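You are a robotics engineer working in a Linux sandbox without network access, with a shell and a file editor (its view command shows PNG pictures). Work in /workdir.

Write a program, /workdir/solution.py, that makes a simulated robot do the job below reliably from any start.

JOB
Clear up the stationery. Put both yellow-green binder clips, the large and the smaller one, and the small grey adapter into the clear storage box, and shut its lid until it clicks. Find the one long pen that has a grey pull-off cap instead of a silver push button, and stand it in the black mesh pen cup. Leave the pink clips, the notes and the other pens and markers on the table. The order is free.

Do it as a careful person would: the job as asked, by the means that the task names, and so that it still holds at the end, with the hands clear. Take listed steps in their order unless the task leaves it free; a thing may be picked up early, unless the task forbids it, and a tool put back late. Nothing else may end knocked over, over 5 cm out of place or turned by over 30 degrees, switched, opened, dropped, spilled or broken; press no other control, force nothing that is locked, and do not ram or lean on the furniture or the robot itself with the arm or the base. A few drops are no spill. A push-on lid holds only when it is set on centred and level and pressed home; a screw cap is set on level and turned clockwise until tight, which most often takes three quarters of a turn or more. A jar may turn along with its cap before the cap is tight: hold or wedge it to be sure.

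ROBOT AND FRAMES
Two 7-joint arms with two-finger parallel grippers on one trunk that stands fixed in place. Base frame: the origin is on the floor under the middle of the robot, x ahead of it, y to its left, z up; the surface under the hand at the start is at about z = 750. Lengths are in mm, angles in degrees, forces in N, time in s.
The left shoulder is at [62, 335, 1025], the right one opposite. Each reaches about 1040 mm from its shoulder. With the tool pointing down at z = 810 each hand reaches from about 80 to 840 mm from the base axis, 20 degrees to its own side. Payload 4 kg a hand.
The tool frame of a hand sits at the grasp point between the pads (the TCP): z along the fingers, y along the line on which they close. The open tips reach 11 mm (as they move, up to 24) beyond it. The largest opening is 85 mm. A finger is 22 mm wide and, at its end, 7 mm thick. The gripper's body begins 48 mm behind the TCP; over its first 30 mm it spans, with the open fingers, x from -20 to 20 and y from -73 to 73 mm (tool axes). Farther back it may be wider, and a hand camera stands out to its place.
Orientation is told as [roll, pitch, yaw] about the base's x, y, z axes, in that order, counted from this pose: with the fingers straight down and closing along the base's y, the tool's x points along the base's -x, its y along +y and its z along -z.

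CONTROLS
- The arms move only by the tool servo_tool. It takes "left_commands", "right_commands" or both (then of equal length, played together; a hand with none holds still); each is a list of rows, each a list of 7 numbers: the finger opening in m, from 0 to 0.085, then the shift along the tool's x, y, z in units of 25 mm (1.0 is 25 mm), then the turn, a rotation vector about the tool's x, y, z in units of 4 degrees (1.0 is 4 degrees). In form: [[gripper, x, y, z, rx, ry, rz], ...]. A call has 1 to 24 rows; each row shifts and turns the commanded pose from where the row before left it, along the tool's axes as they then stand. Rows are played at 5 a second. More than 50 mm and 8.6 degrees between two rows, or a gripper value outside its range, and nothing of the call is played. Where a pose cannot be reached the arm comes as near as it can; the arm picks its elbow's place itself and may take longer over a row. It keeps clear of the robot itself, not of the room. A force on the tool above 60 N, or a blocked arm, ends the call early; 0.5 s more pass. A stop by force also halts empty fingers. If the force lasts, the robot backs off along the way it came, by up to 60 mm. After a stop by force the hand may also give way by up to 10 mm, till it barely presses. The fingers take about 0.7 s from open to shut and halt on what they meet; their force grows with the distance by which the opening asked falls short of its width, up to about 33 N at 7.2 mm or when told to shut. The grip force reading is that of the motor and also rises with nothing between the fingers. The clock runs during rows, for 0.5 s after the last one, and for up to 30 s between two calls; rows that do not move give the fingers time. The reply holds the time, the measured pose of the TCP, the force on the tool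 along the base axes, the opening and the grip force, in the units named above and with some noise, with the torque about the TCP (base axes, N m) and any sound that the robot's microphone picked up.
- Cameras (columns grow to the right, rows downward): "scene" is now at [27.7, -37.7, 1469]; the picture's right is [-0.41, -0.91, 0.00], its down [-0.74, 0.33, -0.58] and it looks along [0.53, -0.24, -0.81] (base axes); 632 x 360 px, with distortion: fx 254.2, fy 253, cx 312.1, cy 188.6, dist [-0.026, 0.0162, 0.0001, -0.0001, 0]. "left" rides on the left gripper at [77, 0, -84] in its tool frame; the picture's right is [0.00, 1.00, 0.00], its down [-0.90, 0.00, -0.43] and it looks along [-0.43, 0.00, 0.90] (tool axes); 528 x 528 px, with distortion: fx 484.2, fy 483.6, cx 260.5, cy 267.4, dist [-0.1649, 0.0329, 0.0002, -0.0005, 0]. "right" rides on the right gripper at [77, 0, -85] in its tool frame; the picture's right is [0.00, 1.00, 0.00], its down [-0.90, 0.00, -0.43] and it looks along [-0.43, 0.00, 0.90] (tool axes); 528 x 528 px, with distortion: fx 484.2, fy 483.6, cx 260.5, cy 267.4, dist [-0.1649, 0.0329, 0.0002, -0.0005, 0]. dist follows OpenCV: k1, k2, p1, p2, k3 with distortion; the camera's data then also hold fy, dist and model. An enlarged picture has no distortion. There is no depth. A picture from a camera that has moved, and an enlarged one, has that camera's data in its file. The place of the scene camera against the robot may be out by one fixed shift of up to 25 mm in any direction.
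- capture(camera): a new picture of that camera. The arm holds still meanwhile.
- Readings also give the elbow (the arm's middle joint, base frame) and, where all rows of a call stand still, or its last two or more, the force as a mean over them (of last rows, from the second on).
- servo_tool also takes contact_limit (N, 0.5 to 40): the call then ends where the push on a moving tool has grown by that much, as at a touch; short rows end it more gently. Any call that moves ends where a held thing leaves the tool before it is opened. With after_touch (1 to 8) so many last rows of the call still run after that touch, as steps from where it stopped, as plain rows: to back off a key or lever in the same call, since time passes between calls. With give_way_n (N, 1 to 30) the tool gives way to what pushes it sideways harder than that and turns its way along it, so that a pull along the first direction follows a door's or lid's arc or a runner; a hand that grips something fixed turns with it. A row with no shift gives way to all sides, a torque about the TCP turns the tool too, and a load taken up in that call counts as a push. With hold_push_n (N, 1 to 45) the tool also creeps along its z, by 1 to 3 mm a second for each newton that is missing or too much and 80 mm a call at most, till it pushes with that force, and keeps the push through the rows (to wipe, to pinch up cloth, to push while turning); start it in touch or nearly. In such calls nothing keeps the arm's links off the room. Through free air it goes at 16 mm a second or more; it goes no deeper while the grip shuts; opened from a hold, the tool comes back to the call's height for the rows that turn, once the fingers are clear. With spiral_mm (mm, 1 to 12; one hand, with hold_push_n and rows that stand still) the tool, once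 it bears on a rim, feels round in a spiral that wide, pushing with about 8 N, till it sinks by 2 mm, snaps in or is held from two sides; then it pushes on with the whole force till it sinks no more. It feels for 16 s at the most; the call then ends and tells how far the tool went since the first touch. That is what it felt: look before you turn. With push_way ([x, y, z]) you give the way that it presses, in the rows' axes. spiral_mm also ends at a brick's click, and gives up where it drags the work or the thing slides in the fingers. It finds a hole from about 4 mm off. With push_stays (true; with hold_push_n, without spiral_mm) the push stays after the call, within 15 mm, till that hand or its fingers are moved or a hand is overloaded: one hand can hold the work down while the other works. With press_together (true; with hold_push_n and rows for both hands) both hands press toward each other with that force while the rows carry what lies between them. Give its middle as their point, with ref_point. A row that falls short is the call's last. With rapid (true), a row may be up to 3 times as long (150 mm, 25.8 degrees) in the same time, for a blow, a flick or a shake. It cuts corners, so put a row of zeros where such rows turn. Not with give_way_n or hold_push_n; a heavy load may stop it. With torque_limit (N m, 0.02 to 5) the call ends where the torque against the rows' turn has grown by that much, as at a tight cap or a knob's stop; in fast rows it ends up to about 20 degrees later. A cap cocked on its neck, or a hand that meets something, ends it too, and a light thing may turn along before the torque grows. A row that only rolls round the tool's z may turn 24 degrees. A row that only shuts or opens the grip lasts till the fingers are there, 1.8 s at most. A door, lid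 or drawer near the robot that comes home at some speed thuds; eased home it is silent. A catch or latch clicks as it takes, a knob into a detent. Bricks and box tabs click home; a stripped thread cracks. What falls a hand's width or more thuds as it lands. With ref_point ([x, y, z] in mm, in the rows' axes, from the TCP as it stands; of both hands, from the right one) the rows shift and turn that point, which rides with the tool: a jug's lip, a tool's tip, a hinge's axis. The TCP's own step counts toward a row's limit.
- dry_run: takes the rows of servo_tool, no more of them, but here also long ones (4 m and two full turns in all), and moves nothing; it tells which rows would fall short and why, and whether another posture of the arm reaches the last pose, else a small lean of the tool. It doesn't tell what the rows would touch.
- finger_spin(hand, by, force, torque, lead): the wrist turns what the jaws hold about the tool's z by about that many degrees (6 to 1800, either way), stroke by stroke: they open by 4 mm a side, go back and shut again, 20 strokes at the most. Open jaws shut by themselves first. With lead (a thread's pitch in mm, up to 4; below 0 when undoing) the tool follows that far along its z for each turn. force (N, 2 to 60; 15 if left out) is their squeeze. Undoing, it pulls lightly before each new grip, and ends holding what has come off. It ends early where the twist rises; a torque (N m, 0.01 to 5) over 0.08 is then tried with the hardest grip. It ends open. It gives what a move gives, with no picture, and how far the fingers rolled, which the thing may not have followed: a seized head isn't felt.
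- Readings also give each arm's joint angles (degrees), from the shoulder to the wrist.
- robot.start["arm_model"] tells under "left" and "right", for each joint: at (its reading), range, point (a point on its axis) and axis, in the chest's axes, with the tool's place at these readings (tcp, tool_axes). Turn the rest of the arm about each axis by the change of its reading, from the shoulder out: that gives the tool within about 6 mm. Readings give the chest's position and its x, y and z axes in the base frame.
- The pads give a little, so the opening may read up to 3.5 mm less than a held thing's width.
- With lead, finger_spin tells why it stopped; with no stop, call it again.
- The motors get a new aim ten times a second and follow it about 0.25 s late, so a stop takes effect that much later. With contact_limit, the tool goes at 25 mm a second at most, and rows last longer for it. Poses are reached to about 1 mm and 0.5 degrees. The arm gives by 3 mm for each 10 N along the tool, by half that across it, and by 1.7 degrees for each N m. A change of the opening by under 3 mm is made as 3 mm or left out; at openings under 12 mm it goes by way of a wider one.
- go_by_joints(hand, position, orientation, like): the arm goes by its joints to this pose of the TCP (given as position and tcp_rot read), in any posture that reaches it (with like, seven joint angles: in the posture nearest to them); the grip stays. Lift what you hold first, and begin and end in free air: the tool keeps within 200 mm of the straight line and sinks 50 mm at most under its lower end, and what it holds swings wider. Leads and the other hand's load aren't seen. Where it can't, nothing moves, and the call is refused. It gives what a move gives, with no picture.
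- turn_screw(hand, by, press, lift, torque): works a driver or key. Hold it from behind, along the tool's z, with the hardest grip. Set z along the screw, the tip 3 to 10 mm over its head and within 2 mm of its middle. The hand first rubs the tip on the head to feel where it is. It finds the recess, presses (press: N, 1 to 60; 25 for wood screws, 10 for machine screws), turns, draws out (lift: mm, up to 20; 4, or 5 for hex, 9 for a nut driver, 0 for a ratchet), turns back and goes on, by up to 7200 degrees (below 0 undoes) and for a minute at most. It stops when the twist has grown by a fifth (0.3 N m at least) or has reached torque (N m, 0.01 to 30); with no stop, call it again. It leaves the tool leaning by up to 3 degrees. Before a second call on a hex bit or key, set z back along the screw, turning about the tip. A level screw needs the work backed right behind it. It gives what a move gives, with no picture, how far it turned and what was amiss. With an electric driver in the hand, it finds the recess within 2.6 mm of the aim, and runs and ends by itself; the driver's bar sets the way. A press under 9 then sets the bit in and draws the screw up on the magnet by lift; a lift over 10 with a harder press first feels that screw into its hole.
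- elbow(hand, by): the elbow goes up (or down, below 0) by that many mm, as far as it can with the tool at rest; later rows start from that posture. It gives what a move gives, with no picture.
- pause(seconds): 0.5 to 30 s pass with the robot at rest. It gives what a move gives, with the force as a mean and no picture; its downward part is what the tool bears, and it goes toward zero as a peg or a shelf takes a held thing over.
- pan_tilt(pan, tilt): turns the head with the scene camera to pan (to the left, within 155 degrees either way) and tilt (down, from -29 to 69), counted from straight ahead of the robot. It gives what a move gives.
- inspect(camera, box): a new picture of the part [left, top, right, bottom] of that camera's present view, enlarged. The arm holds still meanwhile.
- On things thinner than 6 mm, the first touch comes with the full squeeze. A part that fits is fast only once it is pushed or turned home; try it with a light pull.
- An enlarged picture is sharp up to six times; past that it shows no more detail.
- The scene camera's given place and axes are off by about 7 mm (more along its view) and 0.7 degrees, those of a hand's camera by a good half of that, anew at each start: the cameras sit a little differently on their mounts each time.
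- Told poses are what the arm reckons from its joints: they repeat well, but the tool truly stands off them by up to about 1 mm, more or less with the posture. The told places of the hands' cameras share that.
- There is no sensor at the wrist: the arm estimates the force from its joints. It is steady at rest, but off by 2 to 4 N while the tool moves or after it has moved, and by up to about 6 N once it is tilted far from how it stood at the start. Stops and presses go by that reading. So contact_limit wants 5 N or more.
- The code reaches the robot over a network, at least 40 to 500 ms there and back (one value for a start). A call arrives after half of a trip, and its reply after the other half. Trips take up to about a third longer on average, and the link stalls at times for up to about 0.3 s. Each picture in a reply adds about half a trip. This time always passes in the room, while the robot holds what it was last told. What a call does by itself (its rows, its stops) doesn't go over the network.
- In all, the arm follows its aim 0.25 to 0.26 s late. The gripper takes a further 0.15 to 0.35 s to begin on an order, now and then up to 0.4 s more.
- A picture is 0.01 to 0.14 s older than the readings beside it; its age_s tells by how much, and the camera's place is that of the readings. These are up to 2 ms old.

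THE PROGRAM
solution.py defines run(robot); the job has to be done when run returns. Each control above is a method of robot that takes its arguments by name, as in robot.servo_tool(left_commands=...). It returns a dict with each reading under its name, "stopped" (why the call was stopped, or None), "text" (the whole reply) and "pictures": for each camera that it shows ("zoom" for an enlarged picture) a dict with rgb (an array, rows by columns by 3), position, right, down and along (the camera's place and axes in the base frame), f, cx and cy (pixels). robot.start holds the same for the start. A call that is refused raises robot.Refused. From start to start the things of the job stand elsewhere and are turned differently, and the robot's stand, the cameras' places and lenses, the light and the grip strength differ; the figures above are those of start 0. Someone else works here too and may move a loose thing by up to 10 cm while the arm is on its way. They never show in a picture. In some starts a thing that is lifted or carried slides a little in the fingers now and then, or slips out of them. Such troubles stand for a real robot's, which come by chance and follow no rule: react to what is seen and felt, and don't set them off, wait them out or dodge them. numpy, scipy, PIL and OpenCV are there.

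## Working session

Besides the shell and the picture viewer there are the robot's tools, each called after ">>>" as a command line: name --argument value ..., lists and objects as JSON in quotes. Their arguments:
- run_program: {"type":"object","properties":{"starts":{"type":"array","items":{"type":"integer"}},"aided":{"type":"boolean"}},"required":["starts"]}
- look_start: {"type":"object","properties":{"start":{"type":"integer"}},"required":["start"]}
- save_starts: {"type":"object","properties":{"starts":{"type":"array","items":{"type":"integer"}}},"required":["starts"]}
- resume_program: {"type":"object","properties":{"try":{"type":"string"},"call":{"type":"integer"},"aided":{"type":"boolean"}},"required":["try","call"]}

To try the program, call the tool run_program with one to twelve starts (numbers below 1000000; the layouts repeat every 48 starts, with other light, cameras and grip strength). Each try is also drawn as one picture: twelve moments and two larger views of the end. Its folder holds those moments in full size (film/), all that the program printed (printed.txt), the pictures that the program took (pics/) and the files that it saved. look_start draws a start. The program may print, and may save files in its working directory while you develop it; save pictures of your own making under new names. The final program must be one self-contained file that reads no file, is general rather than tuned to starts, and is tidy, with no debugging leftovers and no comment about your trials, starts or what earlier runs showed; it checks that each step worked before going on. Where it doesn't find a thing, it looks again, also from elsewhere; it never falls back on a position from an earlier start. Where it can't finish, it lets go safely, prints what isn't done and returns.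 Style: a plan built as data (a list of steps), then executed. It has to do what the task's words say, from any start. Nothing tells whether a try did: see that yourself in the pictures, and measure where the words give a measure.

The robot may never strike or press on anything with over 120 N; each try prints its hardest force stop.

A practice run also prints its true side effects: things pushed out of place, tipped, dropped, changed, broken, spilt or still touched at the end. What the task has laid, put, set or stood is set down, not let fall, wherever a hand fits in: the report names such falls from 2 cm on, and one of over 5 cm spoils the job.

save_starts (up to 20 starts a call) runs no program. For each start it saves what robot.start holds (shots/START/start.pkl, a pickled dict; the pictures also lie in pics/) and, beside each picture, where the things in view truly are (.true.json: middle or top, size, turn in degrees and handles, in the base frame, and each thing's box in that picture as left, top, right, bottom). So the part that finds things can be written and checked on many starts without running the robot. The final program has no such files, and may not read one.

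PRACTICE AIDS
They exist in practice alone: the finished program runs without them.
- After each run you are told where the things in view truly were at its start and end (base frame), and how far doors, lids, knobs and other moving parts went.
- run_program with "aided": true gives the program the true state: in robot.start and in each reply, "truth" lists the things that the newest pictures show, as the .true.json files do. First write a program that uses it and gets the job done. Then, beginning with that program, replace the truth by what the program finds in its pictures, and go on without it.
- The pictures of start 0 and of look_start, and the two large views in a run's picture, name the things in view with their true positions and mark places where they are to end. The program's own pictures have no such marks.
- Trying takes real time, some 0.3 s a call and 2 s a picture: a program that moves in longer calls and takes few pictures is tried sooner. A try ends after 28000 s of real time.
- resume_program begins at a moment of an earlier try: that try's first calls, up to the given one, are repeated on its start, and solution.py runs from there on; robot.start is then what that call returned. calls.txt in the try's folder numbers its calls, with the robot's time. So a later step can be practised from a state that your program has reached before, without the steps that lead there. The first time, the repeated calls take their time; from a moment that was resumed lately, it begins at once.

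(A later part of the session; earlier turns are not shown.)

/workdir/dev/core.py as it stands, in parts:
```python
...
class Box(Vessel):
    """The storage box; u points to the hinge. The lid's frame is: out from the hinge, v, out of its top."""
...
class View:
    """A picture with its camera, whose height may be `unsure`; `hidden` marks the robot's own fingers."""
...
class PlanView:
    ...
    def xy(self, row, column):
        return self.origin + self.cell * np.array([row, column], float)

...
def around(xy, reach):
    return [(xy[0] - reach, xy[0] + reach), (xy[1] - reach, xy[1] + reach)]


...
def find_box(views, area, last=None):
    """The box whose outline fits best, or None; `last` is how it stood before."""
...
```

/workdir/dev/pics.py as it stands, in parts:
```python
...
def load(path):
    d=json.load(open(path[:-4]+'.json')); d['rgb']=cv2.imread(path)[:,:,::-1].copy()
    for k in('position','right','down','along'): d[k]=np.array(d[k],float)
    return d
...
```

View /workdir/viz/s.png

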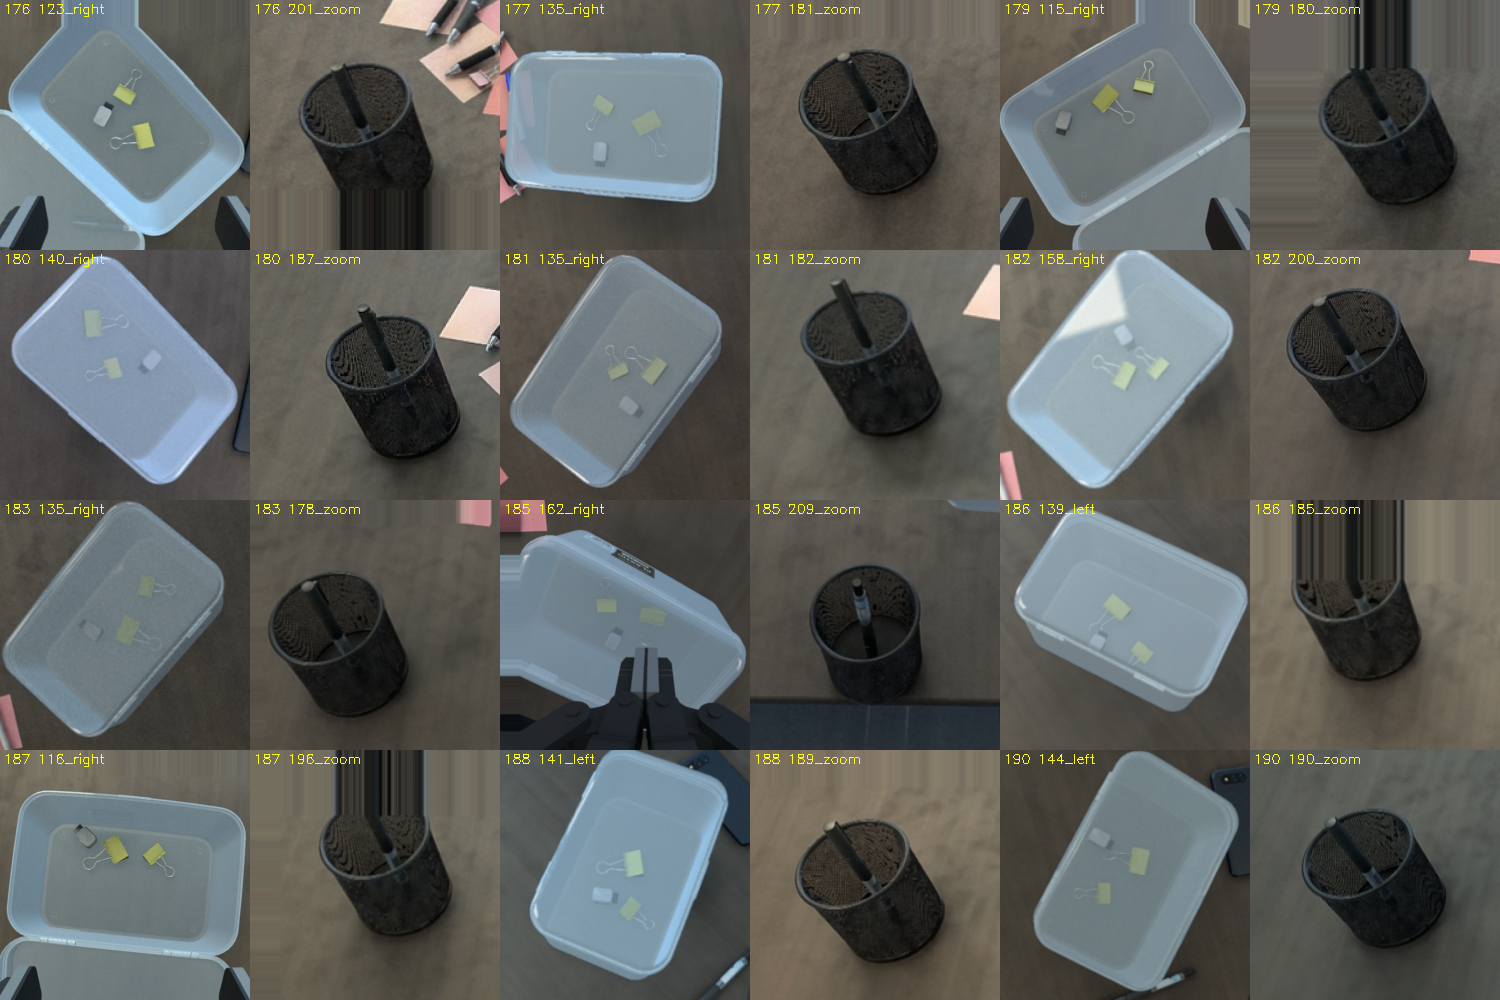

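>>> run_program --starts '[163,191,480040,528022,576000,624034,672045,720005,768009,816015,864003,912017]'

```text
start 163: the program ran to its end; ended at 273 s after 155 calls; force stops 0; side effects: none; picture: runs/037_start163/film.png
truly, at the start (base frame, mm): storage box middle [693.0, -279.0, 798.0], turned 54.0 degrees; medium binder clip middle [316.0, -88.0, 753.0], turned 129.0 degrees; adapter middle [487.0, -68.0, 756.0], turned -25.0 degrees; storage box lid middle [778.0, -162.0, 827.0], turned to 182.3 degrees (shut 0.0, open 182.0); capped pen middle [420.0, -285.0, 755.0], turned 0.0 degrees; pen cup middle [408.0, 43.0, 799.0], turned 114.0 degrees; black pen button middle [572.0, 28.0, 756.0], slid to -0.0 (shut 0.0, open 7.0); gel pen middle [638.0, 58.0, 755.0], turned 113.0 degrees; memo note middle [607.0, 43.0, 750.0], its own corners [[588.0, -7.0, 750.0], [658.0, 24.0, 750.0], [627.0, 93.0, 750.0], [557.0, 63.0, 750.0]], 100% lying open; black pen button middle [681.0, 112.0, 772.0], slid to -0.0 (shut 0.0, open 7.0); medium pink clip jaw middle [654.0, 85.0, 756.0], turned to -0.0 degrees (shut 0.0, open 36.0); memo note middle [596.0, 145.0, 750.0], its own corners [[628.0, 102.0, 750.0], [640.0, 177.0, 750.0], [564.0, 189.0, 750.0], [553.0, 114.0, 750.0]], 100% lying open; medium binder clip middle [653.0, 84.0, 753.0], turned 58.0 degrees; gel pen middle [642.0, 173.0, 763.0], turned -151.0 degrees; memo note middle [643.0, 117.0, 751.0], its own corners [[678.0, 158.0, 750.0], [603.0, 152.0, 751.0], [609.0, 77.0, 756.0], [684.0, 82.0, 750.0]], 100% lying open; upper medium pink clip handle middle [666.0, 104.0, 754.0], turned to -0.0 degrees (shut 0.0, open 163.0)
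truly, at the end (base frame, mm): large binder clip middle [690.0, -280.0, 757.0], turned -155.0 degrees; storage box middle [692.0, -282.0, 798.0], turned 54.0 degrees; adapter middle [687.0, -237.0, 759.0], turned 54.0 degrees; storage box lid middle [691.0, -284.0, 855.0], turned to -0.0 degrees (shut 0.0, open 182.0); capped pen middle [409.0, 41.0, 819.0], turned -157.0 degrees; pen cup middle [408.0, 43.0, 799.0], turned 114.0 degrees; phone middle [590.0, -482.0, 754.0], turned 84.0 degrees
truly, parts that move: storage box lid turns from 0 (shut) to 182 (open) degrees: 182.3 at the start, -0 to 182.3 on the way, -0 at the end; black pen button slides from 0 (shut) to 7 (open) mm: -0 at the start, -0 to -0 on the way, -0 at the end; medium pink clip jaw turns from 0 (shut) to 36 (open) degrees: -0 at the start, -0 to -0 on the way, -0 at the end; upper medium pink clip handle turns from 0 (shut) to 163 (open) degrees: -0 at the start, -0 to -0 on the way, -0 at the end; large green clip jaw turns from 0 (shut) to 36 (open) degrees: -0 at the start, -0 to -0 on the way, -0 at the end; medium green clip jaw turns from 0 (shut) to 36 (open) degrees: -0 at the start, -0 to -0 on the way, -0 at the end; small pink clip jaw turns from 0 (shut) to 36 (open) degrees: -0 at the start, -0 to -0 on the way, -0 at the end; upper small pink clip handle turns from 0 (shut) to 165 (open) degrees: -0 at the start, -0 to -0 on the way, -0 at the end
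Done.

start 191: the program ran to its end; ended at 286 s after 157 calls; force stops 0; side effects: none; picture: runs/037_start191/film.png
truly, at the start (base frame, mm): large binder clip middle [373.0, 166.0, 754.0], turned 18.0 degrees; storage box middle [699.0, -283.0, 798.0], turned -175.0 degrees; medium binder clip middle [333.0, 58.0, 753.0], turned 35.0 degrees; adapter middle [460.0, -46.0, 756.0], turned -107.0 degrees; storage box lid middle [554.0, -295.0, 827.0], turned to 182.3 degrees (shut 0.0, open 182.0); capped pen middle [470.0, -285.0, 755.0], turned 0.0 degrees; pen cup middle [505.0, 216.0, 799.0], turned -108.0 degrees; medium green clip jaw middle [334.0, 58.0, 756.0], turned to -0.0 degrees (shut 0.0, open 36.0); upper medium green clip handle middle [352.0, 71.0, 754.0], turned to -0.0 degrees (shut 0.0, open 163.0); large green clip jaw middle [374.0, 167.0, 758.0], turned to -0.0 degrees (shut 0.0, open 36.0); upper large green clip handle middle [402.0, 175.0, 754.0], turned to -0.0 degrees (shut 0.0, open 162.0); lower large green clip handle middle [401.0, 175.0, 752.0], turned to -0.0 degrees (shut 0.0, open 162.0); pen cap middle [471.0, -229.0, 755.0], turned 0.0 degrees
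truly, at the end (base frame, mm): storage box middle [700.0, -284.0, 798.0], turned -175.0 degrees; adapter middle [663.0, -314.0, 759.0], turned -176.0 degrees; storage box lid middle [702.0, -284.0, 855.0], turned to -0.0 degrees (shut 0.0, open 182.0); capped pen middle [503.0, 221.0, 819.0], turned -37.0 degrees; pen cup middle [505.0, 216.0, 799.0], turned -108.0 degrees; pen cap middle [504.0, 220.0, 875.0], turned -37.0 degrees; phone middle [640.0, -482.0, 754.0], turned 84.0 degrees
truly, parts that move: storage box lid turns from 0 (shut) to 182 (open) degrees: 182.3 at the start, -0 to 182.3 on the way, -0 at the end; medium green clip jaw turns from 0 (shut) to 36 (open) degrees: -0 at the start, -0 to -0 on the way, -0 at the end; upper medium green clip handle turns from 0 (shut) to 163 (open) degrees: -0 at the start, -0 to -0 on the way, -0 at the end; large green clip jaw turns from 0 (shut) to 36 (open) degrees: -0 at the start, -0 to -0 on the way, -0 at the end; upper large green clip handle turns from 0 (shut) to 162 (open) degrees: -0 at the start, -0 to -0 on the way, -0 at the end; lower large green clip handle turns from 0 (shut) to 162 (open) degrees: -0 at the start, -0 to -0 on the way, -0 at the end; black pen button slides from 0 (shut) to 7 (open) mm: -0 at the start, -0 to -0 on the way, -0 at the end; small pink clip jaw turns from 0 (shut) to 36 (open) degrees: -0 at the start, -0 to -0 on the way, -0 at the end
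Done.

start 480040: the program ran to its end; ended at 307 s after 173 calls; force stops 0; side effects: none; picture: runs/037_start480040/film.png
truly, at the start (base frame, mm): large binder clip middle [669.0, 87.0, 754.0], turned 140.0 degrees; storage box middle [759.0, -101.0, 798.0], turned -161.0 degrees; medium binder clip middle [534.0, 132.0, 753.0], turned -22.0 degrees; adapter middle [585.0, -101.0, 756.0], turned -88.0 degrees; storage box lid middle [622.0, -148.0, 827.0], turned to 182.3 degrees (shut 0.0, open 182.0); capped pen middle [520.0, -185.0, 755.0], turned 0.0 degrees; pen cup middle [482.0, 474.0, 799.0], turned -140.0 degrees; medium green clip jaw middle [535.0, 131.0, 756.0], turned to -0.0 degrees (shut 0.0, open 36.0); upper medium green clip handle middle [555.0, 123.0, 754.0], turned to -0.0 degrees (shut 0.0, open 163.0); lower medium green clip handle middle [555.0, 123.0, 751.0], turned to -0.0 degrees (shut 0.0, open 163.0); upper large green clip handle middle [646.0, 106.0, 754.0], turned to -0.0 degrees (shut 0.0, open 162.0); lower large green clip handle middle [646.0, 106.0, 752.0], turned to -0.0 degrees (shut 0.0, open 162.0); black pen button middle [672.0, 128.0, 756.0], slid to -0.0 (shut 0.0, open 7.0); large green clip jaw middle [668.0, 87.0, 758.0], turned to -0.0 degrees (shut 0.0, open 36.0); memo note middle [707.0, 143.0, 750.0], its own corners [[688.0, 93.0, 750.0], [758.0, 124.0, 750.0], [727.0, 193.0, 750.0], [657.0, 163.0, 750.0]], 100% lying open; memo note middle [696.0, 245.0, 750.0], its own corners [[728.0, 202.0, 750.0], [740.0, 277.0, 750.0], [664.0, 289.0, 750.0], [653.0, 214.0, 750.0]], 100% lying open
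truly, at the end (base frame, mm): large binder clip middle [791.0, -199.0, 757.0], turned 155.0 degrees; storage box middle [788.0, -170.0, 798.0], turned -177.0 degrees; medium binder clip middle [768.0, -148.0, 756.0], turned 3.0 degrees; adapter middle [818.0, -142.0, 759.0], turned -89.0 degrees; storage box lid middle [790.0, -170.0, 855.0], turned to -0.0 degrees (shut 0.0, open 182.0); capped pen middle [486.0, 473.0, 819.0], turned -97.0 degrees; pen cup middle [482.0, 474.0, 799.0], turned -140.0 degrees; pen cap middle [486.0, 472.0, 875.0], turned -97.0 degrees
truly, parts that move: storage box lid turns from 0 (shut) to 182 (open) degrees: 182.3 at the start, -0 to 182.3 on the way, -0 at the end; medium green clip jaw turns from 0 (shut) to 36 (open) degrees: -0 at the start, -0 to -0 on the way, -0 at the end; upper medium green clip handle turns from 0 (shut) to 163 (open) degrees: -0 at the start, -0 to -0 on the way, -0 at the end; lower medium green clip handle turns from 0 (shut) to 163 (open) degrees: -0 at the start, -0 to -0 on the way, -0 at the end; upper large green clip handle turns from 0 (shut) to 162 (open) degrees: -0 at the start, -0 to -0 on the way, -0 at the end; lower large green clip handle turns from 0 (shut) to 162 (open) degrees: -0 at the start, -0 to -0 on the way, -0 at the end; black pen button slides from 0 (shut) to 7 (open) mm: -0 at the start, -0 to -0 on the way, -0 at the end; large green clip jaw turns from 0 (shut) to 36 (open) degrees: -0 at the start, -0 to -0 on the way, -0 at the end
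put one yellow-green clip into the box: the box or the cup has been moved
Done.

start 528022: the program ran to its end; ended at 303 s after 175 calls; force stops 0; side effects: none; picture: runs/037_start528022/film.png
truly, at the start (base frame, mm): large binder clip middle [732.0, 21.0, 754.0], turned -138.0 degrees; storage box middle [829.0, -188.0, 798.0], turned 4.0 degrees; medium binder clip middle [365.0, 76.0, 753.0], turned 37.0 degrees; adapter middle [358.0, -75.0, 756.0], turned 135.0 degrees; storage box lid middle [974.0, -178.0, 827.0], turned to 182.3 degrees (shut 0.0, open 182.0); capped pen middle [470.0, -235.0, 755.0], turned 0.0 degrees; pen cup middle [551.0, 299.0, 799.0], turned 2.0 degrees
truly, at the end (base frame, mm): storage box middle [829.0, -193.0, 798.0], turned 24.0 degrees; adapter middle [790.0, -149.0, 759.0], turned -161.0 degrees; storage box lid middle [827.0, -194.0, 855.0], turned to -0.0 degrees (shut 0.0, open 182.0); capped pen middle [553.0, 293.0, 819.0], turned -27.0 degrees; pen cup middle [551.0, 299.0, 799.0], turned 2.0 degrees; pen cap middle [553.0, 292.0, 875.0], turned -27.0 degrees; phone middle [640.0, -432.0, 754.0], turned 84.0 degrees
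truly, parts that move: storage box lid turns from 0 (shut) to 182 (open) degrees: 182.3 at the start, -0 to 182.3 on the way, -0 at the end; upper large green clip handle turns from 0 (shut) to 162 (open) degrees: -0 at the start, -0 to -0 on the way, -0 at the end; lower large green clip handle turns from 0 (shut) to 162 (open) degrees: -0 at the start, -0 to -0 on the way, -0 at the end; small pink clip jaw turns from 0 (shut) to 36 (open) degrees: -0 at the start, -0 to -0 on the way, -0 at the end; upper small pink clip handle turns from 0 (shut) to 165 (open) degrees: -0 at the start, -0 to -0 on the way, -0 at the end; black pen button slides from 0 (shut) to 7 (open) mm: -0 at the start, -0 to -0 on the way, -0 at the end; lower small pink clip handle turns from 0 (shut) to 165 (open) degrees: -0 at the start, -0 to -0 on the way, -0 at the end; medium green clip jaw turns from 0 (shut) to 36 (open) degrees: -0 at the start, -0 to -0 on the way, -0 at the end
Done.

start 576000: the program ran to its end; ended at 334 s after 160 calls; force stops 0; side effects: none; picture: runs/037_start576000/film.png
truly, at the start (base frame, mm): large binder clip middle [332.0, -43.0, 754.0], turned 98.0 degrees; storage box middle [717.0, -109.0, 798.0], turned 41.0 degrees; medium binder clip middle [421.0, -16.0, 753.0], turned -85.0 degrees; adapter middle [294.0, -317.0, 756.0], turned -141.0 degrees; storage box lid middle [826.0, -14.0, 827.0], turned to 182.3 degrees (shut 0.0, open 182.0); capped pen middle [420.0, -185.0, 755.0], turned 0.0 degrees; pen cup middle [317.0, 80.0, 799.0], turned -150.0 degrees; black pen button middle [572.0, 128.0, 756.0], slid to -0.0 (shut 0.0, open 7.0); medium green clip jaw middle [421.0, -17.0, 756.0], turned to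 -0.0 degrees (shut 0.0, open 36.0); memo note middle [607.0, 143.0, 750.0], its own corners [[588.0, 93.0, 750.0], [657.0, 124.0, 750.0], [627.0, 193.0, 750.0], [557.0, 163.0, 750.0]], 100% lying open; upper medium green clip handle middle [423.0, -40.0, 754.0], turned to -0.0 degrees (shut 0.0, open 163.0); lower medium green clip handle middle [423.0, -40.0, 751.0], turned to -0.0 degrees (shut 0.0, open 163.0); upper large green clip handle middle [327.0, -13.0, 754.0], turned to -0.0 degrees (shut 0.0, open 162.0); gel pen middle [638.0, 158.0, 755.0], turned 113.0 degrees; lower large green clip handle middle [327.0, -13.0, 752.0], turned to -0.0 degrees (shut 0.0, open 162.0); memo note middle [596.0, 245.0, 750.0], its own corners [[628.0, 202.0, 750.0], [639.0, 277.0, 750.0], [564.0, 289.0, 750.0], [553.0, 214.0, 750.0]], 100% lying open
truly, at the end (base frame, mm): storage box middle [717.0, -110.0, 798.0], turned 41.0 degrees; adapter middle [719.0, -76.0, 759.0], turned -161.0 degrees; storage box lid middle [716.0, -112.0, 855.0], turned to -0.0 degrees (shut 0.0, open 182.0); capped pen middle [312.0, 78.0, 819.0], turned -167.0 degrees; pen cup middle [317.0, 80.0, 799.0], turned -150.0 degrees; phone middle [590.0, -382.0, 754.0], turned 84.0 degrees; black pen refill middle [610.0, 331.0, 753.0], slid to -0.0 (shut 0.0, open 7.0)
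truly, parts that move: storage box lid turns from 0 (shut) to 182 (open) degrees: 182.3 at the start, -0 to 182.3 on the way, -0 at the end; black pen button slides from 0 (shut) to 7 (open) mm: -0 at the start, -0 to -0 on the way, -0 at the end; medium green clip jaw turns from 0 (shut) to 36 (open) degrees: -0 at the start, -0 to -0 on the way, -0 at the end; upper medium green clip handle turns from 0 (shut) to 163 (open) degrees: -0 at the start, -0 to -0 on the way, -0 at the end; lower medium green clip handle turns from 0 (shut) to 163 (open) degrees: -0 at the start, -0 to -0 on the way, -0 at the end; upper large green clip handle turns from 0 (shut) to 162 (open) degrees: -0 at the start, -0 to -0 on the way, -0 at the end; lower large green clip handle turns from 0 (shut) to 162 (open) degrees: -0 at the start, -0 to -0 on the way, -0 at the end; black pen refill slides from 0 (shut) to 7 (open) mm: -0 at the start, -0 to -0 on the way, -0 at the end
Done.

start 624034: the program ran to its end; ended at 335 s after 200 calls; force stops 0; side effects: none; picture: runs/037_start624034/film.png
truly, at the start (base frame, mm): large binder clip middle [427.0, 148.0, 754.0], turned 66.0 degrees; storage box middle [828.0, -220.0, 798.0], turned -42.0 degrees; medium binder clip middle [567.0, -213.0, 753.0], turned 105.0 degrees; adapter middle [476.0, -189.0, 756.0], turned -87.0 degrees; storage box lid middle [935.0, -318.0, 827.0], turned to 182.3 degrees (shut 0.0, open 182.0); capped pen middle [520.0, -235.0, 755.0], turned 0.0 degrees; pen cup middle [512.0, 127.0, 799.0], turned 12.0 degrees; large green clip jaw middle [428.0, 150.0, 758.0], turned to -0.0 degrees (shut 0.0, open 36.0); upper large green clip handle middle [440.0, 176.0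, 754.0], turned to -0.0 degrees (shut 0.0, open 162.0); lower large green clip handle middle [440.0, 176.0, 752.0], turned to -0.0 degrees (shut 0.0, open 162.0); pen cap middle [521.0, -179.0, 755.0], turned 0.0 degrees; black pen button middle [672.0, 78.0, 756.0], slid to -0.0 (shut 0.0, open 7.0)
truly, at the end (base frame, mm): storage box middle [830.0, -218.0, 798.0], turned -42.0 degrees; storage box lid middle [829.0, -216.0, 855.0], turned to -0.0 degrees (shut 0.0, open 182.0); capped pen middle [512.0, 131.0, 819.0], turned -47.0 degrees; pen cup middle [512.0, 127.0, 799.0], turned 12.0 degrees; phone middle [690.0, -432.0, 754.0], turned 84.0 degrees
truly, parts that move: storage box lid turns from 0 (shut) to 182 (open) degrees: 182.3 at the start, -0 to 182.3 on the way, -0 at the end; large green clip jaw turns from 0 (shut) to 36 (open) degrees: -0 at the start, -0 to -0 on the way, -0 at the end; upper large green clip handle turns from 0 (shut) to 162 (open) degrees: -0 at the start, -0 to -0 on the way, -0 at the end; lower large green clip handle turns from 0 (shut) to 162 (open) degrees: -0 at the start, -0 to -0 on the way, -0 at the end; black pen button slides from 0 (shut) to 7 (open) mm: -0 at the start, -0 to -0 on the way, -0 at the end; medium green clip jaw turns from 0 (shut) to 36 (open) degrees: -0 at the start, -0 to -0 on the way, -0 at the end; upper medium green clip handle turns from 0 (shut) to 163 (open) degrees: -0 at the start, -0 to -0 on the way, -0 at the end; lower medium green clip handle turns from 0 (shut) to 163 (open) degrees: -0 at the start, -0 to -0 on the way, -0 at the end
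Done.

start 672045: the program ran to its end; ended at 277 s after 165 calls; force stops 0; side effects: none; picture: runs/037_start672045/film.png
truly, at the start (base frame, mm): large binder clip middle [417.0, 146.0, 754.0], turned -9.0 degrees; storage box middle [636.0, -185.0, 798.0], turned 164.0 degrees; medium binder clip middle [400.0, -83.0, 753.0], turned 137.0 degrees; adapter middle [624.0, 14.0, 756.0], turned 32.0 degrees; storage box lid middle [496.0, -145.0, 827.0], turned to 182.3 degrees (shut 0.0, open 182.0); capped pen middle [470.0, -235.0, 755.0], turned 0.0 degrees; pen cup middle [548.0, 345.0, 799.0], turned 163.0 degrees; pen cap middle [471.0, -179.0, 755.0], turned 0.0 degrees; large green clip jaw middle [419.0, 146.0, 758.0], turned to -0.0 degrees (shut 0.0, open 36.0); upper large green clip handle middle [447.0, 142.0, 754.0], turned to -0.0 degrees (shut 0.0, open 162.0); medium green clip jaw middle [399.0, -82.0, 756.0], turned to -0.0 degrees (shut 0.0, open 36.0); lower large green clip handle middle [447.0, 142.0, 752.0], turned to -0.0 degrees (shut 0.0, open 162.0); upper medium green clip handle middle [383.0, -67.0, 754.0], turned to -0.0 degrees (shut 0.0, open 163.0); lower medium green clip handle middle [383.0, -67.0, 751.0], turned to -0.0 degrees (shut 0.0, open 163.0)
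truly, at the end (base frame, mm): storage box middle [636.0, -186.0, 798.0], turned 164.0 degrees; adapter middle [657.0, -220.0, 762.0], turned -17.0 degrees; storage box lid middle [638.0, -187.0, 855.0], turned to -0.0 degrees (shut 0.0, open 182.0); capped pen middle [550.0, 349.0, 819.0], turned -15.0 degrees; pen cup middle [548.0, 345.0, 799.0], turned 163.0 degrees; pen cap middle [551.0, 349.0, 875.0], turned -15.0 degrees; phone middle [640.0, -432.0, 754.0], turned 84.0 degrees
truly, parts that move: storage box lid turns from 0 (shut) to 182 (open) degrees: 182.3 at the start, -0 to 182.3 on the way, -0 at the end; large green clip jaw turns from 0 (shut) to 36 (open) degrees: -0 at the start, -0 to -0 on the way, -0 at the end; upper large green clip handle turns from 0 (shut) to 162 (open) degrees: -0 at the start, -0 to -0 on the way, -0 at the end; medium green clip jaw turns from 0 (shut) to 36 (open) degrees: -0 at the start, -0 to -0 on the way, -0 at the end; lower large green clip handle turns from 0 (shut) to 162 (open) degrees: -0 at the start, -0 to -0 on the way, -0 at the end; upper medium green clip handle turns from 0 (shut) to 163 (open) degrees: -0 at the start, -0 to -0 on the way, -0 at the end; lower medium green clip handle turns from 0 (shut) to 163 (open) degrees: -0 at the start, -0 to -0 on the way, -0 at the end; small pink clip jaw turns from 0 (shut) to 36 (open) degrees: -0 at the start, -0 to -0 on the way, -0 at the end
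Done.

start 720005: the program ran to its end; ended at 302 s after 163 calls; force stops 0; side effects: none; picture: runs/037_start720005/film.png
truly, at the start (base frame, mm): large binder clip middle [542.0, 139.0, 754.0], turned -76.0 degrees; storage box middle [834.0, -176.0, 798.0], turned 67.0 degrees; medium binder clip middle [647.0, 157.0, 753.0], turned -82.0 degrees; adapter middle [375.0, -186.0, 756.0], turned -46.0 degrees; storage box lid middle [892.0, -43.0, 827.0], turned to 182.3 degrees (shut 0.0, open 182.0); capped pen middle [520.0, -185.0, 755.0], turned 0.0 degrees; pen cup middle [589.0, 421.0, 799.0], turned 42.0 degrees; pen cap middle [521.0, -129.0, 755.0], turned 0.0 degrees; large green clip jaw middle [542.0, 137.0, 758.0], turned to -0.0 degrees (shut 0.0, open 36.0); upper large green clip handle middle [549.0, 109.0, 754.0], turned to -0.0 degrees (shut 0.0, open 162.0); lower large green clip handle middle [549.0, 110.0, 752.0], turned to -0.0 degrees (shut 0.0, open 162.0)
truly, at the end (base frame, mm): large binder clip middle [841.0, -159.0, 757.0], turned -87.0 degrees; storage box middle [836.0, -178.0, 798.0], turned 66.0 degrees; medium binder clip middle [893.0, -183.0, 756.0], turned -145.0 degrees; adapter middle [823.0, -210.0, 759.0], turned -110.0 degrees; storage box lid middle [835.0, -179.0, 855.0], turned to -0.0 degrees (shut 0.0, open 182.0); capped pen middle [586.0, 415.0, 819.0], turned -108.0 degrees; pen cup middle [589.0, 421.0, 799.0], turned 42.0 degrees; pen cap middle [586.0, 414.0, 875.0], turned -108.0 degrees
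truly, parts that move: storage box lid turns from 0 (shut) to 182 (open) degrees: 182.3 at the start, -0 to 182.3 on the way, -0 at the end; large green clip jaw turns from 0 (shut) to 36 (open) degrees: -0 at the start, -0 to -0 on the way, -0 at the end; upper large green clip handle turns from 0 (shut) to 162 (open) degrees: -0 at the start, -0 to -0 on the way, -0 at the end; lower large green clip handle turns from 0 (shut) to 162 (open) degrees: -0 at the start, -0 to -0 on the way, -0 at the end; small pink clip jaw turns from 0 (shut) to 36 (open) degrees: -0 at the start, -0 to -0 on the way, -0 at the end; black pen refill slides from 0 (shut) to 7 (open) mm: -0 at the start, -0 to -0 on the way, -0 at the end; upper small pink clip handle turns from 0 (shut) to 165 (open) degrees: -0 at the start, -0 to -0 on the way, -0 at the end; lower small pink clip handle turns from 0 (shut) to 165 (open) degrees: -0 at the start, -0 to -0 on the way, -0 at the end
Done.

start 768009: the program ran to its end; ended at 328 s after 184 calls; force stops 0; side effects: none; picture: runs/037_start768009/film.png
truly, at the start (base frame, mm): large binder clip middle [730.0, -9.0, 754.0], turned -115.0 degrees; storage box middle [621.0, -130.0, 798.0], turned 0.0 degrees; medium binder clip middle [484.0, 48.0, 753.0], turned 122.0 degrees; adapter middle [653.0, -292.0, 756.0], turned -19.0 degrees; storage box lid middle [766.0, -130.0, 827.0], turned to 182.3 degrees (shut 0.0, open 182.0); capped pen middle [470.0, -235.0, 755.0], turned 0.0 degrees; pen cup middle [547.0, 328.0, 799.0], turned -69.0 degrees; upper medium green clip handle middle [471.0, 68.0, 754.0], turned to -0.0 degrees (shut 0.0, open 163.0); lower medium green clip handle middle [471.0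, 68.0, 751.0], turned to -0.0 degrees (shut 0.0, open 163.0); medium green clip jaw middle [483.0, 49.0, 756.0], turned to -0.0 degrees (shut 0.0, open 36.0); black pen button middle [622.0, 78.0, 756.0], slid to -0.0 (shut 0.0, open 7.0); memo note middle [646.0, 195.0, 750.0], its own corners [[678.0, 152.0, 750.0], [690.0, 227.0, 750.0], [614.0, 239.0, 750.0], [603.0, 164.0, 750.0]], 100% lying open; small pink clip jaw middle [654.0, 246.0, 755.0], turned to -0.0 degrees (shut 0.0, open 36.0); memo note middle [657.0, 93.0, 750.0], its own corners [[638.0, 43.0, 750.0], [708.0, 74.0, 750.0], [677.0, 143.0, 750.0], [607.0, 113.0, 750.0]], 100% lying open; small binder clip middle [654.0, 246.0, 753.0], turned -50.0 degrees; upper small pink clip handle middle [665.0, 232.0, 754.0], turned to -0.0 degrees (shut 0.0, open 165.0)
truly, at the end (base frame, mm): large binder clip middle [625.0, -163.0, 757.0], turned -149.0 degrees; storage box middle [620.0, -133.0, 798.0], turned -1.0 degrees; medium binder clip middle [623.0, -103.0, 756.0], turned 150.0 degrees; adapter middle [662.0, -101.0, 759.0], turned -89.0 degrees; storage box lid middle [618.0, -133.0, 855.0], turned to -0.0 degrees (shut 0.0, open 182.0); capped pen middle [537.0, 307.0, 816.0], turned -108.0 degrees; pen cup middle [547.0, 328.0, 799.0], turned -69.0 degrees; pen cap middle [526.0, 287.0, 867.0], turned -108.0 degrees; phone middle [640.0, -432.0, 754.0], turned 84.0 degrees
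truly, parts that move: storage box lid turns from 0 (shut) to 182 (open) degrees: 182.3 at the start, -0 to 182.3 on the way, -0 at the end; upper medium green clip handle turns from 0 (shut) to 163 (open) degrees: -0 at the start, -0 to -0 on the way, -0 at the end; lower medium green clip handle turns from 0 (shut) to 163 (open) degrees: -0 at the start, -0 to -0 on the way, -0 at the end; medium green clip jaw turns from 0 (shut) to 36 (open) degrees: -0 at the start, -0 to -0 on the way, -0 at the end; black pen button slides from 0 (shut) to 7 (open) mm: -0 at the start, -0 to -0 on the way, -0 at the end; small pink clip jaw turns from 0 (shut) to 36 (open) degrees: -0 at the start, -0 to -0 on the way, -0 at the end; upper small pink clip handle turns from 0 (shut) to 165 (open) degrees: -0 at the start, -0 to -0 on the way, -0 at the end; upper large green clip handle turns from 0 (shut) to 162 (open) degrees: -0 at the start, -0 to -0 on the way, -0 at the end
Done.

start 816015: the program ran to its end; ended at 297 s after 154 calls; force stops 0; side effects: none; picture: runs/037_start816015/film.png
truly, at the start (base frame, mm): large binder clip middle [611.0, 269.0, 754.0], turned 130.0 degrees; storage box middle [651.0, -136.0, 798.0], turned -101.0 degrees; medium binder clip middle [691.0, -3.0, 753.0], turned 111.0 degrees; adapter middle [411.0, 4.0, 756.0], turned 156.0 degrees; storage box lid middle [624.0, -279.0, 827.0], turned to 182.3 degrees (shut 0.0, open 182.0); capped pen middle [470.0, -235.0, 755.0], turned 0.0 degrees; pen cup middle [496.0, 401.0, 799.0], turned -173.0 degrees; black pen button middle [622.0, 78.0, 756.0], slid to -0.0 (shut 0.0, open 7.0); pen cap middle [471.0, -179.0, 755.0], turned 0.0 degrees; large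 green clip jaw middle [610.0, 270.0, 758.0], turned to -0.0 degrees (shut 0.0, open 36.0); upper large green clip handle middle [592.0, 292.0, 754.0], turned to -0.0 degrees (shut 0.0, open 162.0); lower large green clip handle middle [592.0, 292.0, 752.0], turned to -0.0 degrees (shut 0.0, open 162.0); memo note middle [646.0, 195.0, 750.0], its own corners [[678.0, 152.0, 750.0], [690.0, 227.0, 750.0], [614.0, 239.0, 750.0], [603.0, 164.0, 750.0]], 100% lying open
truly, at the end (base frame, mm): storage box middle [651.0, -135.0, 798.0], turned -100.0 degrees; adapter middle [686.0, -101.0, 759.0], turned 80.0 degrees; storage box lid middle [651.0, -133.0, 855.0], turned to -0.0 degrees (shut 0.0, open 182.0); capped pen middle [497.0, 400.0, 819.0], turned 5.0 degrees; pen cup middle [496.0, 401.0, 799.0], turned -173.0 degrees; pen cap middle [497.0, 400.0, 875.0], turned 5.0 degrees; phone middle [640.0, -432.0, 754.0], turned 84.0 degrees
truly, parts that move: storage box lid turns from 0 (shut) to 182 (open) degrees: 182.3 at the start, -0 to 182.3 on the way, -0 at the end; black pen button slides from 0 (shut) to 7 (open) mm: -0 at the start, -0 to -0 on the way, -0 at the end; large green clip jaw turns from 0 (shut) to 36 (open) degrees: -0 at the start, -0 to -0 on the way, -0 at the end; upper large green clip handle turns from 0 (shut) to 162 (open) degrees: -0 at the start, -0 to -0 on the way, -0 at the end; lower large green clip handle turns from 0 (shut) to 162 (open) degrees: -0 at the start, -0 to -0 on the way, -0 at the end; medium green clip jaw turns from 0 (shut) to 36 (open) degrees: -0 at the start, -0 to -0 on the way, -0 at the end; small pink clip jaw turns from 0 (shut) to 36 (open) degrees: -0 at the start, -0 to -0 on the way, -0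 at the end; black pen refill slides from 0 (shut) to 7 (open) mm: -0 at the start, -0 to -0 on the way, -0 at the end
Done.

start 864003: the program ran to its end; ended at 318 s after 192 calls; force stops 0; side effects: none; picture: runs/037_start864003/film.png
truly, at the start (base frame, mm): large binder clip middle [523.0, -71.0, 754.0], turned 160.0 degrees; storage box middle [691.0, -137.0, 798.0], turned -130.0 degrees; medium binder clip middle [427.0, 46.0, 753.0], turned 91.0 degrees; adapter middle [472.0, -174.0, 756.0], turned 68.0 degrees; storage box lid middle [599.0, -249.0, 827.0], turned to 182.3 degrees (shut 0.0, open 182.0); capped pen middle [520.0, -185.0, 755.0], turned 0.0 degrees; pen cup middle [471.0, 435.0, 799.0], turned -64.0 degrees; upper medium green clip handle middle [427.0, 70.0, 754.0], turned to -0.0 degrees (shut 0.0, open 163.0); lower medium green clip handle middle [427.0, 70.0, 751.0], turned to -0.0 degrees (shut 0.0, open 163.0); medium green clip jaw middle [427.0, 47.0, 756.0], turned to -0.0 degrees (shut 0.0, open 36.0); upper large green clip handle middle [495.0, -61.0, 754.0], turned to -0.0 degrees (shut 0.0, open 162.0); lower large green clip handle middle [495.0, -62.0, 752.0], turned to -0.0 degrees (shut 0.0, open 162.0); large green clip jaw middle [522.0, -71.0, 758.0], turned to -0.0 degrees (shut 0.0, open 36.0); black pen button middle [672.0, 128.0, 756.0], slid to -0.0 (shut 0.0, open 7.0); pen cap middle [521.0, -129.0, 755.0], turned 0.0 degrees; memo note middle [707.0, 143.0, 750.0], its own corners [[688.0, 93.0, 750.0], [757.0, 124.0, 750.0], [727.0, 193.0, 750.0], [657.0, 163.0, 750.0]], 100% lying open
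truly, at the end (base frame, mm): storage box middle [692.0, -136.0, 798.0], turned -129.0 degrees; adapter middle [744.0, -135.0, 759.0], turned 139.0 degrees; storage box lid middle [694.0, -134.0, 855.0], turned to -0.0 degrees (shut 0.0, open 182.0); capped pen middle [474.0, 432.0, 819.0], turned 127.0 degrees; pen cup middle [471.0, 435.0, 799.0], turned -64.0 degrees; pen cap middle [474.0, 433.0, 875.0], turned 127.0 degrees
truly, parts that move: storage box lid turns from 0 (shut) to 182 (open) degrees: 182.3 at the start, -0 to 182.3 on the way, -0 at the end; upper medium green clip handle turns from 0 (shut) to 163 (open) degrees: -0 at the start, -0 to -0 on the way, -0 at the end; lower medium green clip handle turns from 0 (shut) to 163 (open) degrees: -0 at the start, -0 to -0 on the way, -0 at the end; medium green clip jaw turns from 0 (shut) to 36 (open) degrees: -0 at the start, -0 to -0 on the way, -0 at the end; upper large green clip handle turns from 0 (shut) to 162 (open) degrees: -0 at the start, -0 to -0 on the way, -0 at the end; lower large green clip handle turns from 0 (shut) to 162 (open) degrees: -0 at the start, -0 to -0 on the way, -0 at the end; large green clip jaw turns from 0 (shut) to 36 (open) degrees: -0 at the start, -0 to -0 on the way, -0 at the end; black pen button slides from 0 (shut) to 7 (open) mm: -0 at the start, -0 to -0 on the way, -0 at the end
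stand the capped pen in the cup: the thing slipped out of the fingers
Done.

start 912017: the program ran to its end; ended at 272 s after 153 calls; force stops 0; side effects: none; picture: runs/037_start912017/film.png
truly, at the start (base frame, mm): large binder clip middle [349.0, 106.0, 754.0], turned -54.0 degrees; storage box middle [596.0, -199.0, 798.0], turned -88.0 degrees; medium binder clip middle [459.0, -61.0, 753.0], turned -167.0 degrees; adapter middle [391.0, -158.0, 756.0], turned -121.0 degrees; storage box lid middle [602.0, -344.0, 827.0], turned to 182.3 degrees (shut 0.0, open 182.0); capped pen middle [420.0, -285.0, 755.0], turned 0.0 degrees; pen cup middle [457.0, 101.0, 799.0], turned -61.0 degrees; black pen button middle [572.0, 28.0, 756.0], slid to -0.0 (shut 0.0, open 7.0); memo note middle [607.0, 43.0, 750.0], its own corners [[588.0, -7.0, 750.0], [658.0, 24.0, 750.0], [627.0, 93.0, 750.0], [557.0, 63.0, 750.0]], 100% lying open; gel pen middle [638.0, 58.0, 755.0], turned 113.0 degrees; medium green clip jaw middle [458.0, -61.0, 756.0], turned to -0.0 degrees (shut 0.0, open 36.0); medium pink clip jaw middle [654.0, 85.0, 756.0], turned to -0.0 degrees (shut 0.0, open 36.0); black pen button middle [681.0, 112.0, 772.0], slid to -0.0 (shut 0.0, open 7.0); blue marker middle [682.0, 15.0, 755.0], turned -84.0 degrees; medium binder clip middle [653.0, 84.0, 753.0], turned 58.0 degrees; upper medium green clip handle middle [436.0, -66.0, 754.0], turned to -0.0 degrees (shut 0.0, open 163.0)
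truly, at the end (base frame, mm): large binder clip middle [595.0, -192.0, 757.0], turned -58.0 degrees; storage box middle [596.0, -197.0, 798.0], turned -88.0 degrees; medium binder clip middle [565.0, -176.0, 756.0], turned 107.0 degrees; adapter middle [653.0, -190.0, 759.0], turned -133.0 degrees; storage box lid middle [596.0, -195.0, 855.0], turned to -0.0 degrees (shut 0.0, open 182.0); capped pen middle [455.0, 105.0, 830.0], turned 167.0 degrees; pen cup middle [457.0, 101.0, 799.0], turned -61.0 degrees; phone middle [590.0, -482.0, 754.0], turned 84.0 degrees
truly, parts that move: storage box lid turns from 0 (shut) to 182 (open) degrees: 182.3 at the start, -0 to 182.3 on the way, -0 at the end; black pen button slides from 0 (shut) to 7 (open) mm: -0 at the start, -0 to -0 on the way, -0 at the end; medium green clip jaw turns from 0 (shut) to 36 (open) degrees: -0 at the start, -0 to -0 on the way, -0 at the end; medium pink clip jaw turns from 0 (shut) to 36 (open) degrees: -0 at the start, -0 to -0 on the way, -0 at the end; upper medium green clip handle turns from 0 (shut) to 163 (open) degrees: -0 at the start, -0 to -0 on the way, -0 at the end; lower medium green clip handle turns from 0 (shut) to 163 (open) degrees: -0 at the start, -0 to -0 on the way, -0 at the end; upper small pink clip handle turns from 0 (shut) to 165 (open) degrees: -0 at the start, -0 to -0 on the way, -0 at the end; large green clip jaw turns from 0 (shut) to 36 (open) degrees: -0 at the start, -0 to -0 on the way, -0 at the end
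Done.
```

```bash
cd /workdir && python3 dev/endsheet.py 037 163:692,-282:408,43 191:700,-284:505,216 480040:788,-170:482,474 528022:829,-193:551,299 576000:717,-110:317,80 624034:830,-218:512,127 672045:636,-186:548,345 720005:836,-178:589,421 768009:620,-133:547,328 816015:651,-135:496,401 864003:692,-136:471,435 912017:596,-197:457,101; cmp solution.py dev/final_v4.py && python3 dev/tidy.py; grep -n "truth\|open(\|imwrite\|pickle\|^import\|^from" solution.py; cat runs/03[567]_start*/printed.txt | sort | uniq -c
```

```text
lines 1745 long [] dbg []
unused []
headers [True, True, True, True, True, True, True, True] comments []
5:from dataclasses import dataclass, field, replace
6:from itertools import product
8:import cv2
9:import numpy as np
10:from scipy import ndimage
11:from scipy.spatial.transform import Rotation
     36 Done.
      2 put one yellow-green clip into the box: the box or the cup has been moved
      1 stand the capped pen in the cup: the thing slipped out of the fingers
```

View /workdir/viz/s.png

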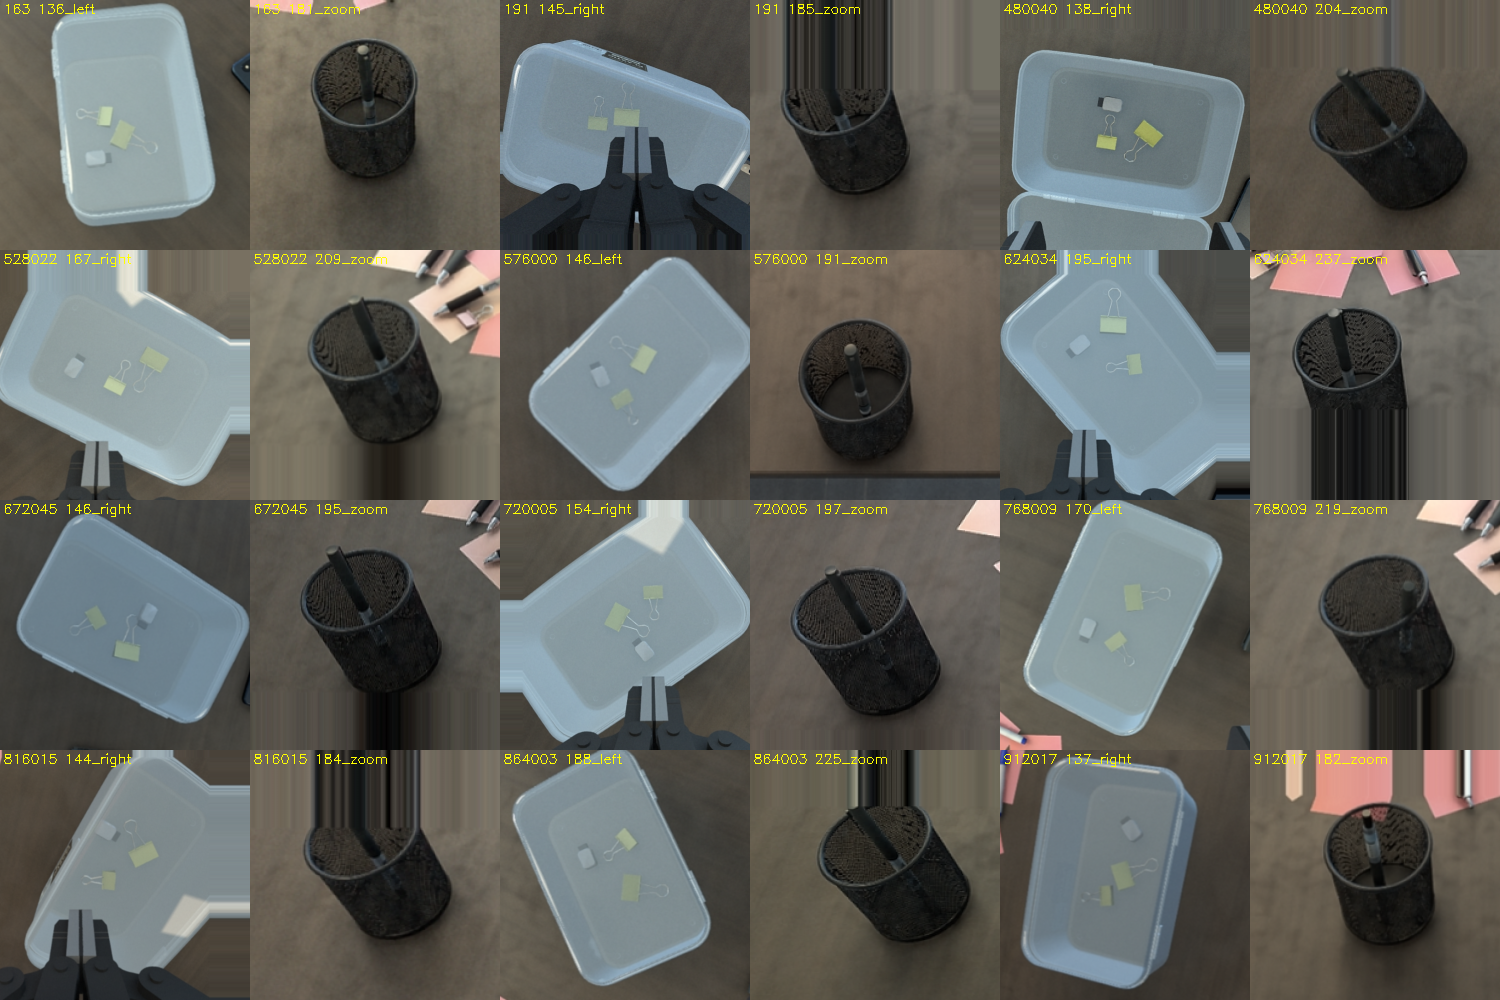

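```bash
cd /workdir && cat > dev/rep40.py <<'E'
import sys,glob; sys.path.insert(0,'/workdir/dev')
import numpy as np
from pics import load
import core as S
S.log=lambda *a:None
for f in sorted(glob.glob('runs/037_start480040/pics/*t.png'))[2:10]:
    p=load(f); b=S.find_box([S.View(p)],S.around((700,-140),330),S.Box(np.array([770.,-135]),-168.))
    print(f[-13:],'camera z',round(p['position'][2]),b and (b.xy.round(),round(b.yaw)))
E
python3 dev/rep40.py; sed -n 1,32p runs/037_start480040/calls.txt | tr '\n' ';'
```

```text
017_right.png camera z 1264 (array([ 749., -106.]), -161)
021_right.png camera z 1108 None
025_right.png camera z 1014 None
030_right.png camera z 970 None
032_right.png camera z 914 None
042_right.png camera z 1019 (array([ 780., -169.]), -177)
045_right.png camera z 1249 (array([ 778., -174.]), -176)
049_right.png camera z 1027 (array([ 781., -166.]), -176)
1 0.4 s dry_run;2 5.0 s servo_tool;3 5.0 s dry_run;4 9.4 s servo_tool;5 10.7 s pan_tilt;6 10.8 s capture;7 10.9 s inspect;8 11.0 s inspect;9 11.1 s inspect;10 11.2 s inspect;11 11.2 s inspect;12 18.1 s dry_run;13 21.6 s servo_tool;14 21.7 s capture;15 23.6 s dry_run;16 27.2 s servo_tool;17 27.2 s capture;18 28.4 s dry_run;19 31.3 s servo_tool;20 31.4 s capture;21 32.1 s dry_run;22 35.5 s servo_tool;23 37.0 s servo_tool;24 37.0 s capture;25 39.8 s servo_tool;26 39.9 s capture;27 41.4 s servo_tool;28 43.0 s servo_tool;29 44.7 s servo_tool;30 46.1 s servo_tool;31 47.0 s servo_tool;32 47.3 s dry_run;
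```

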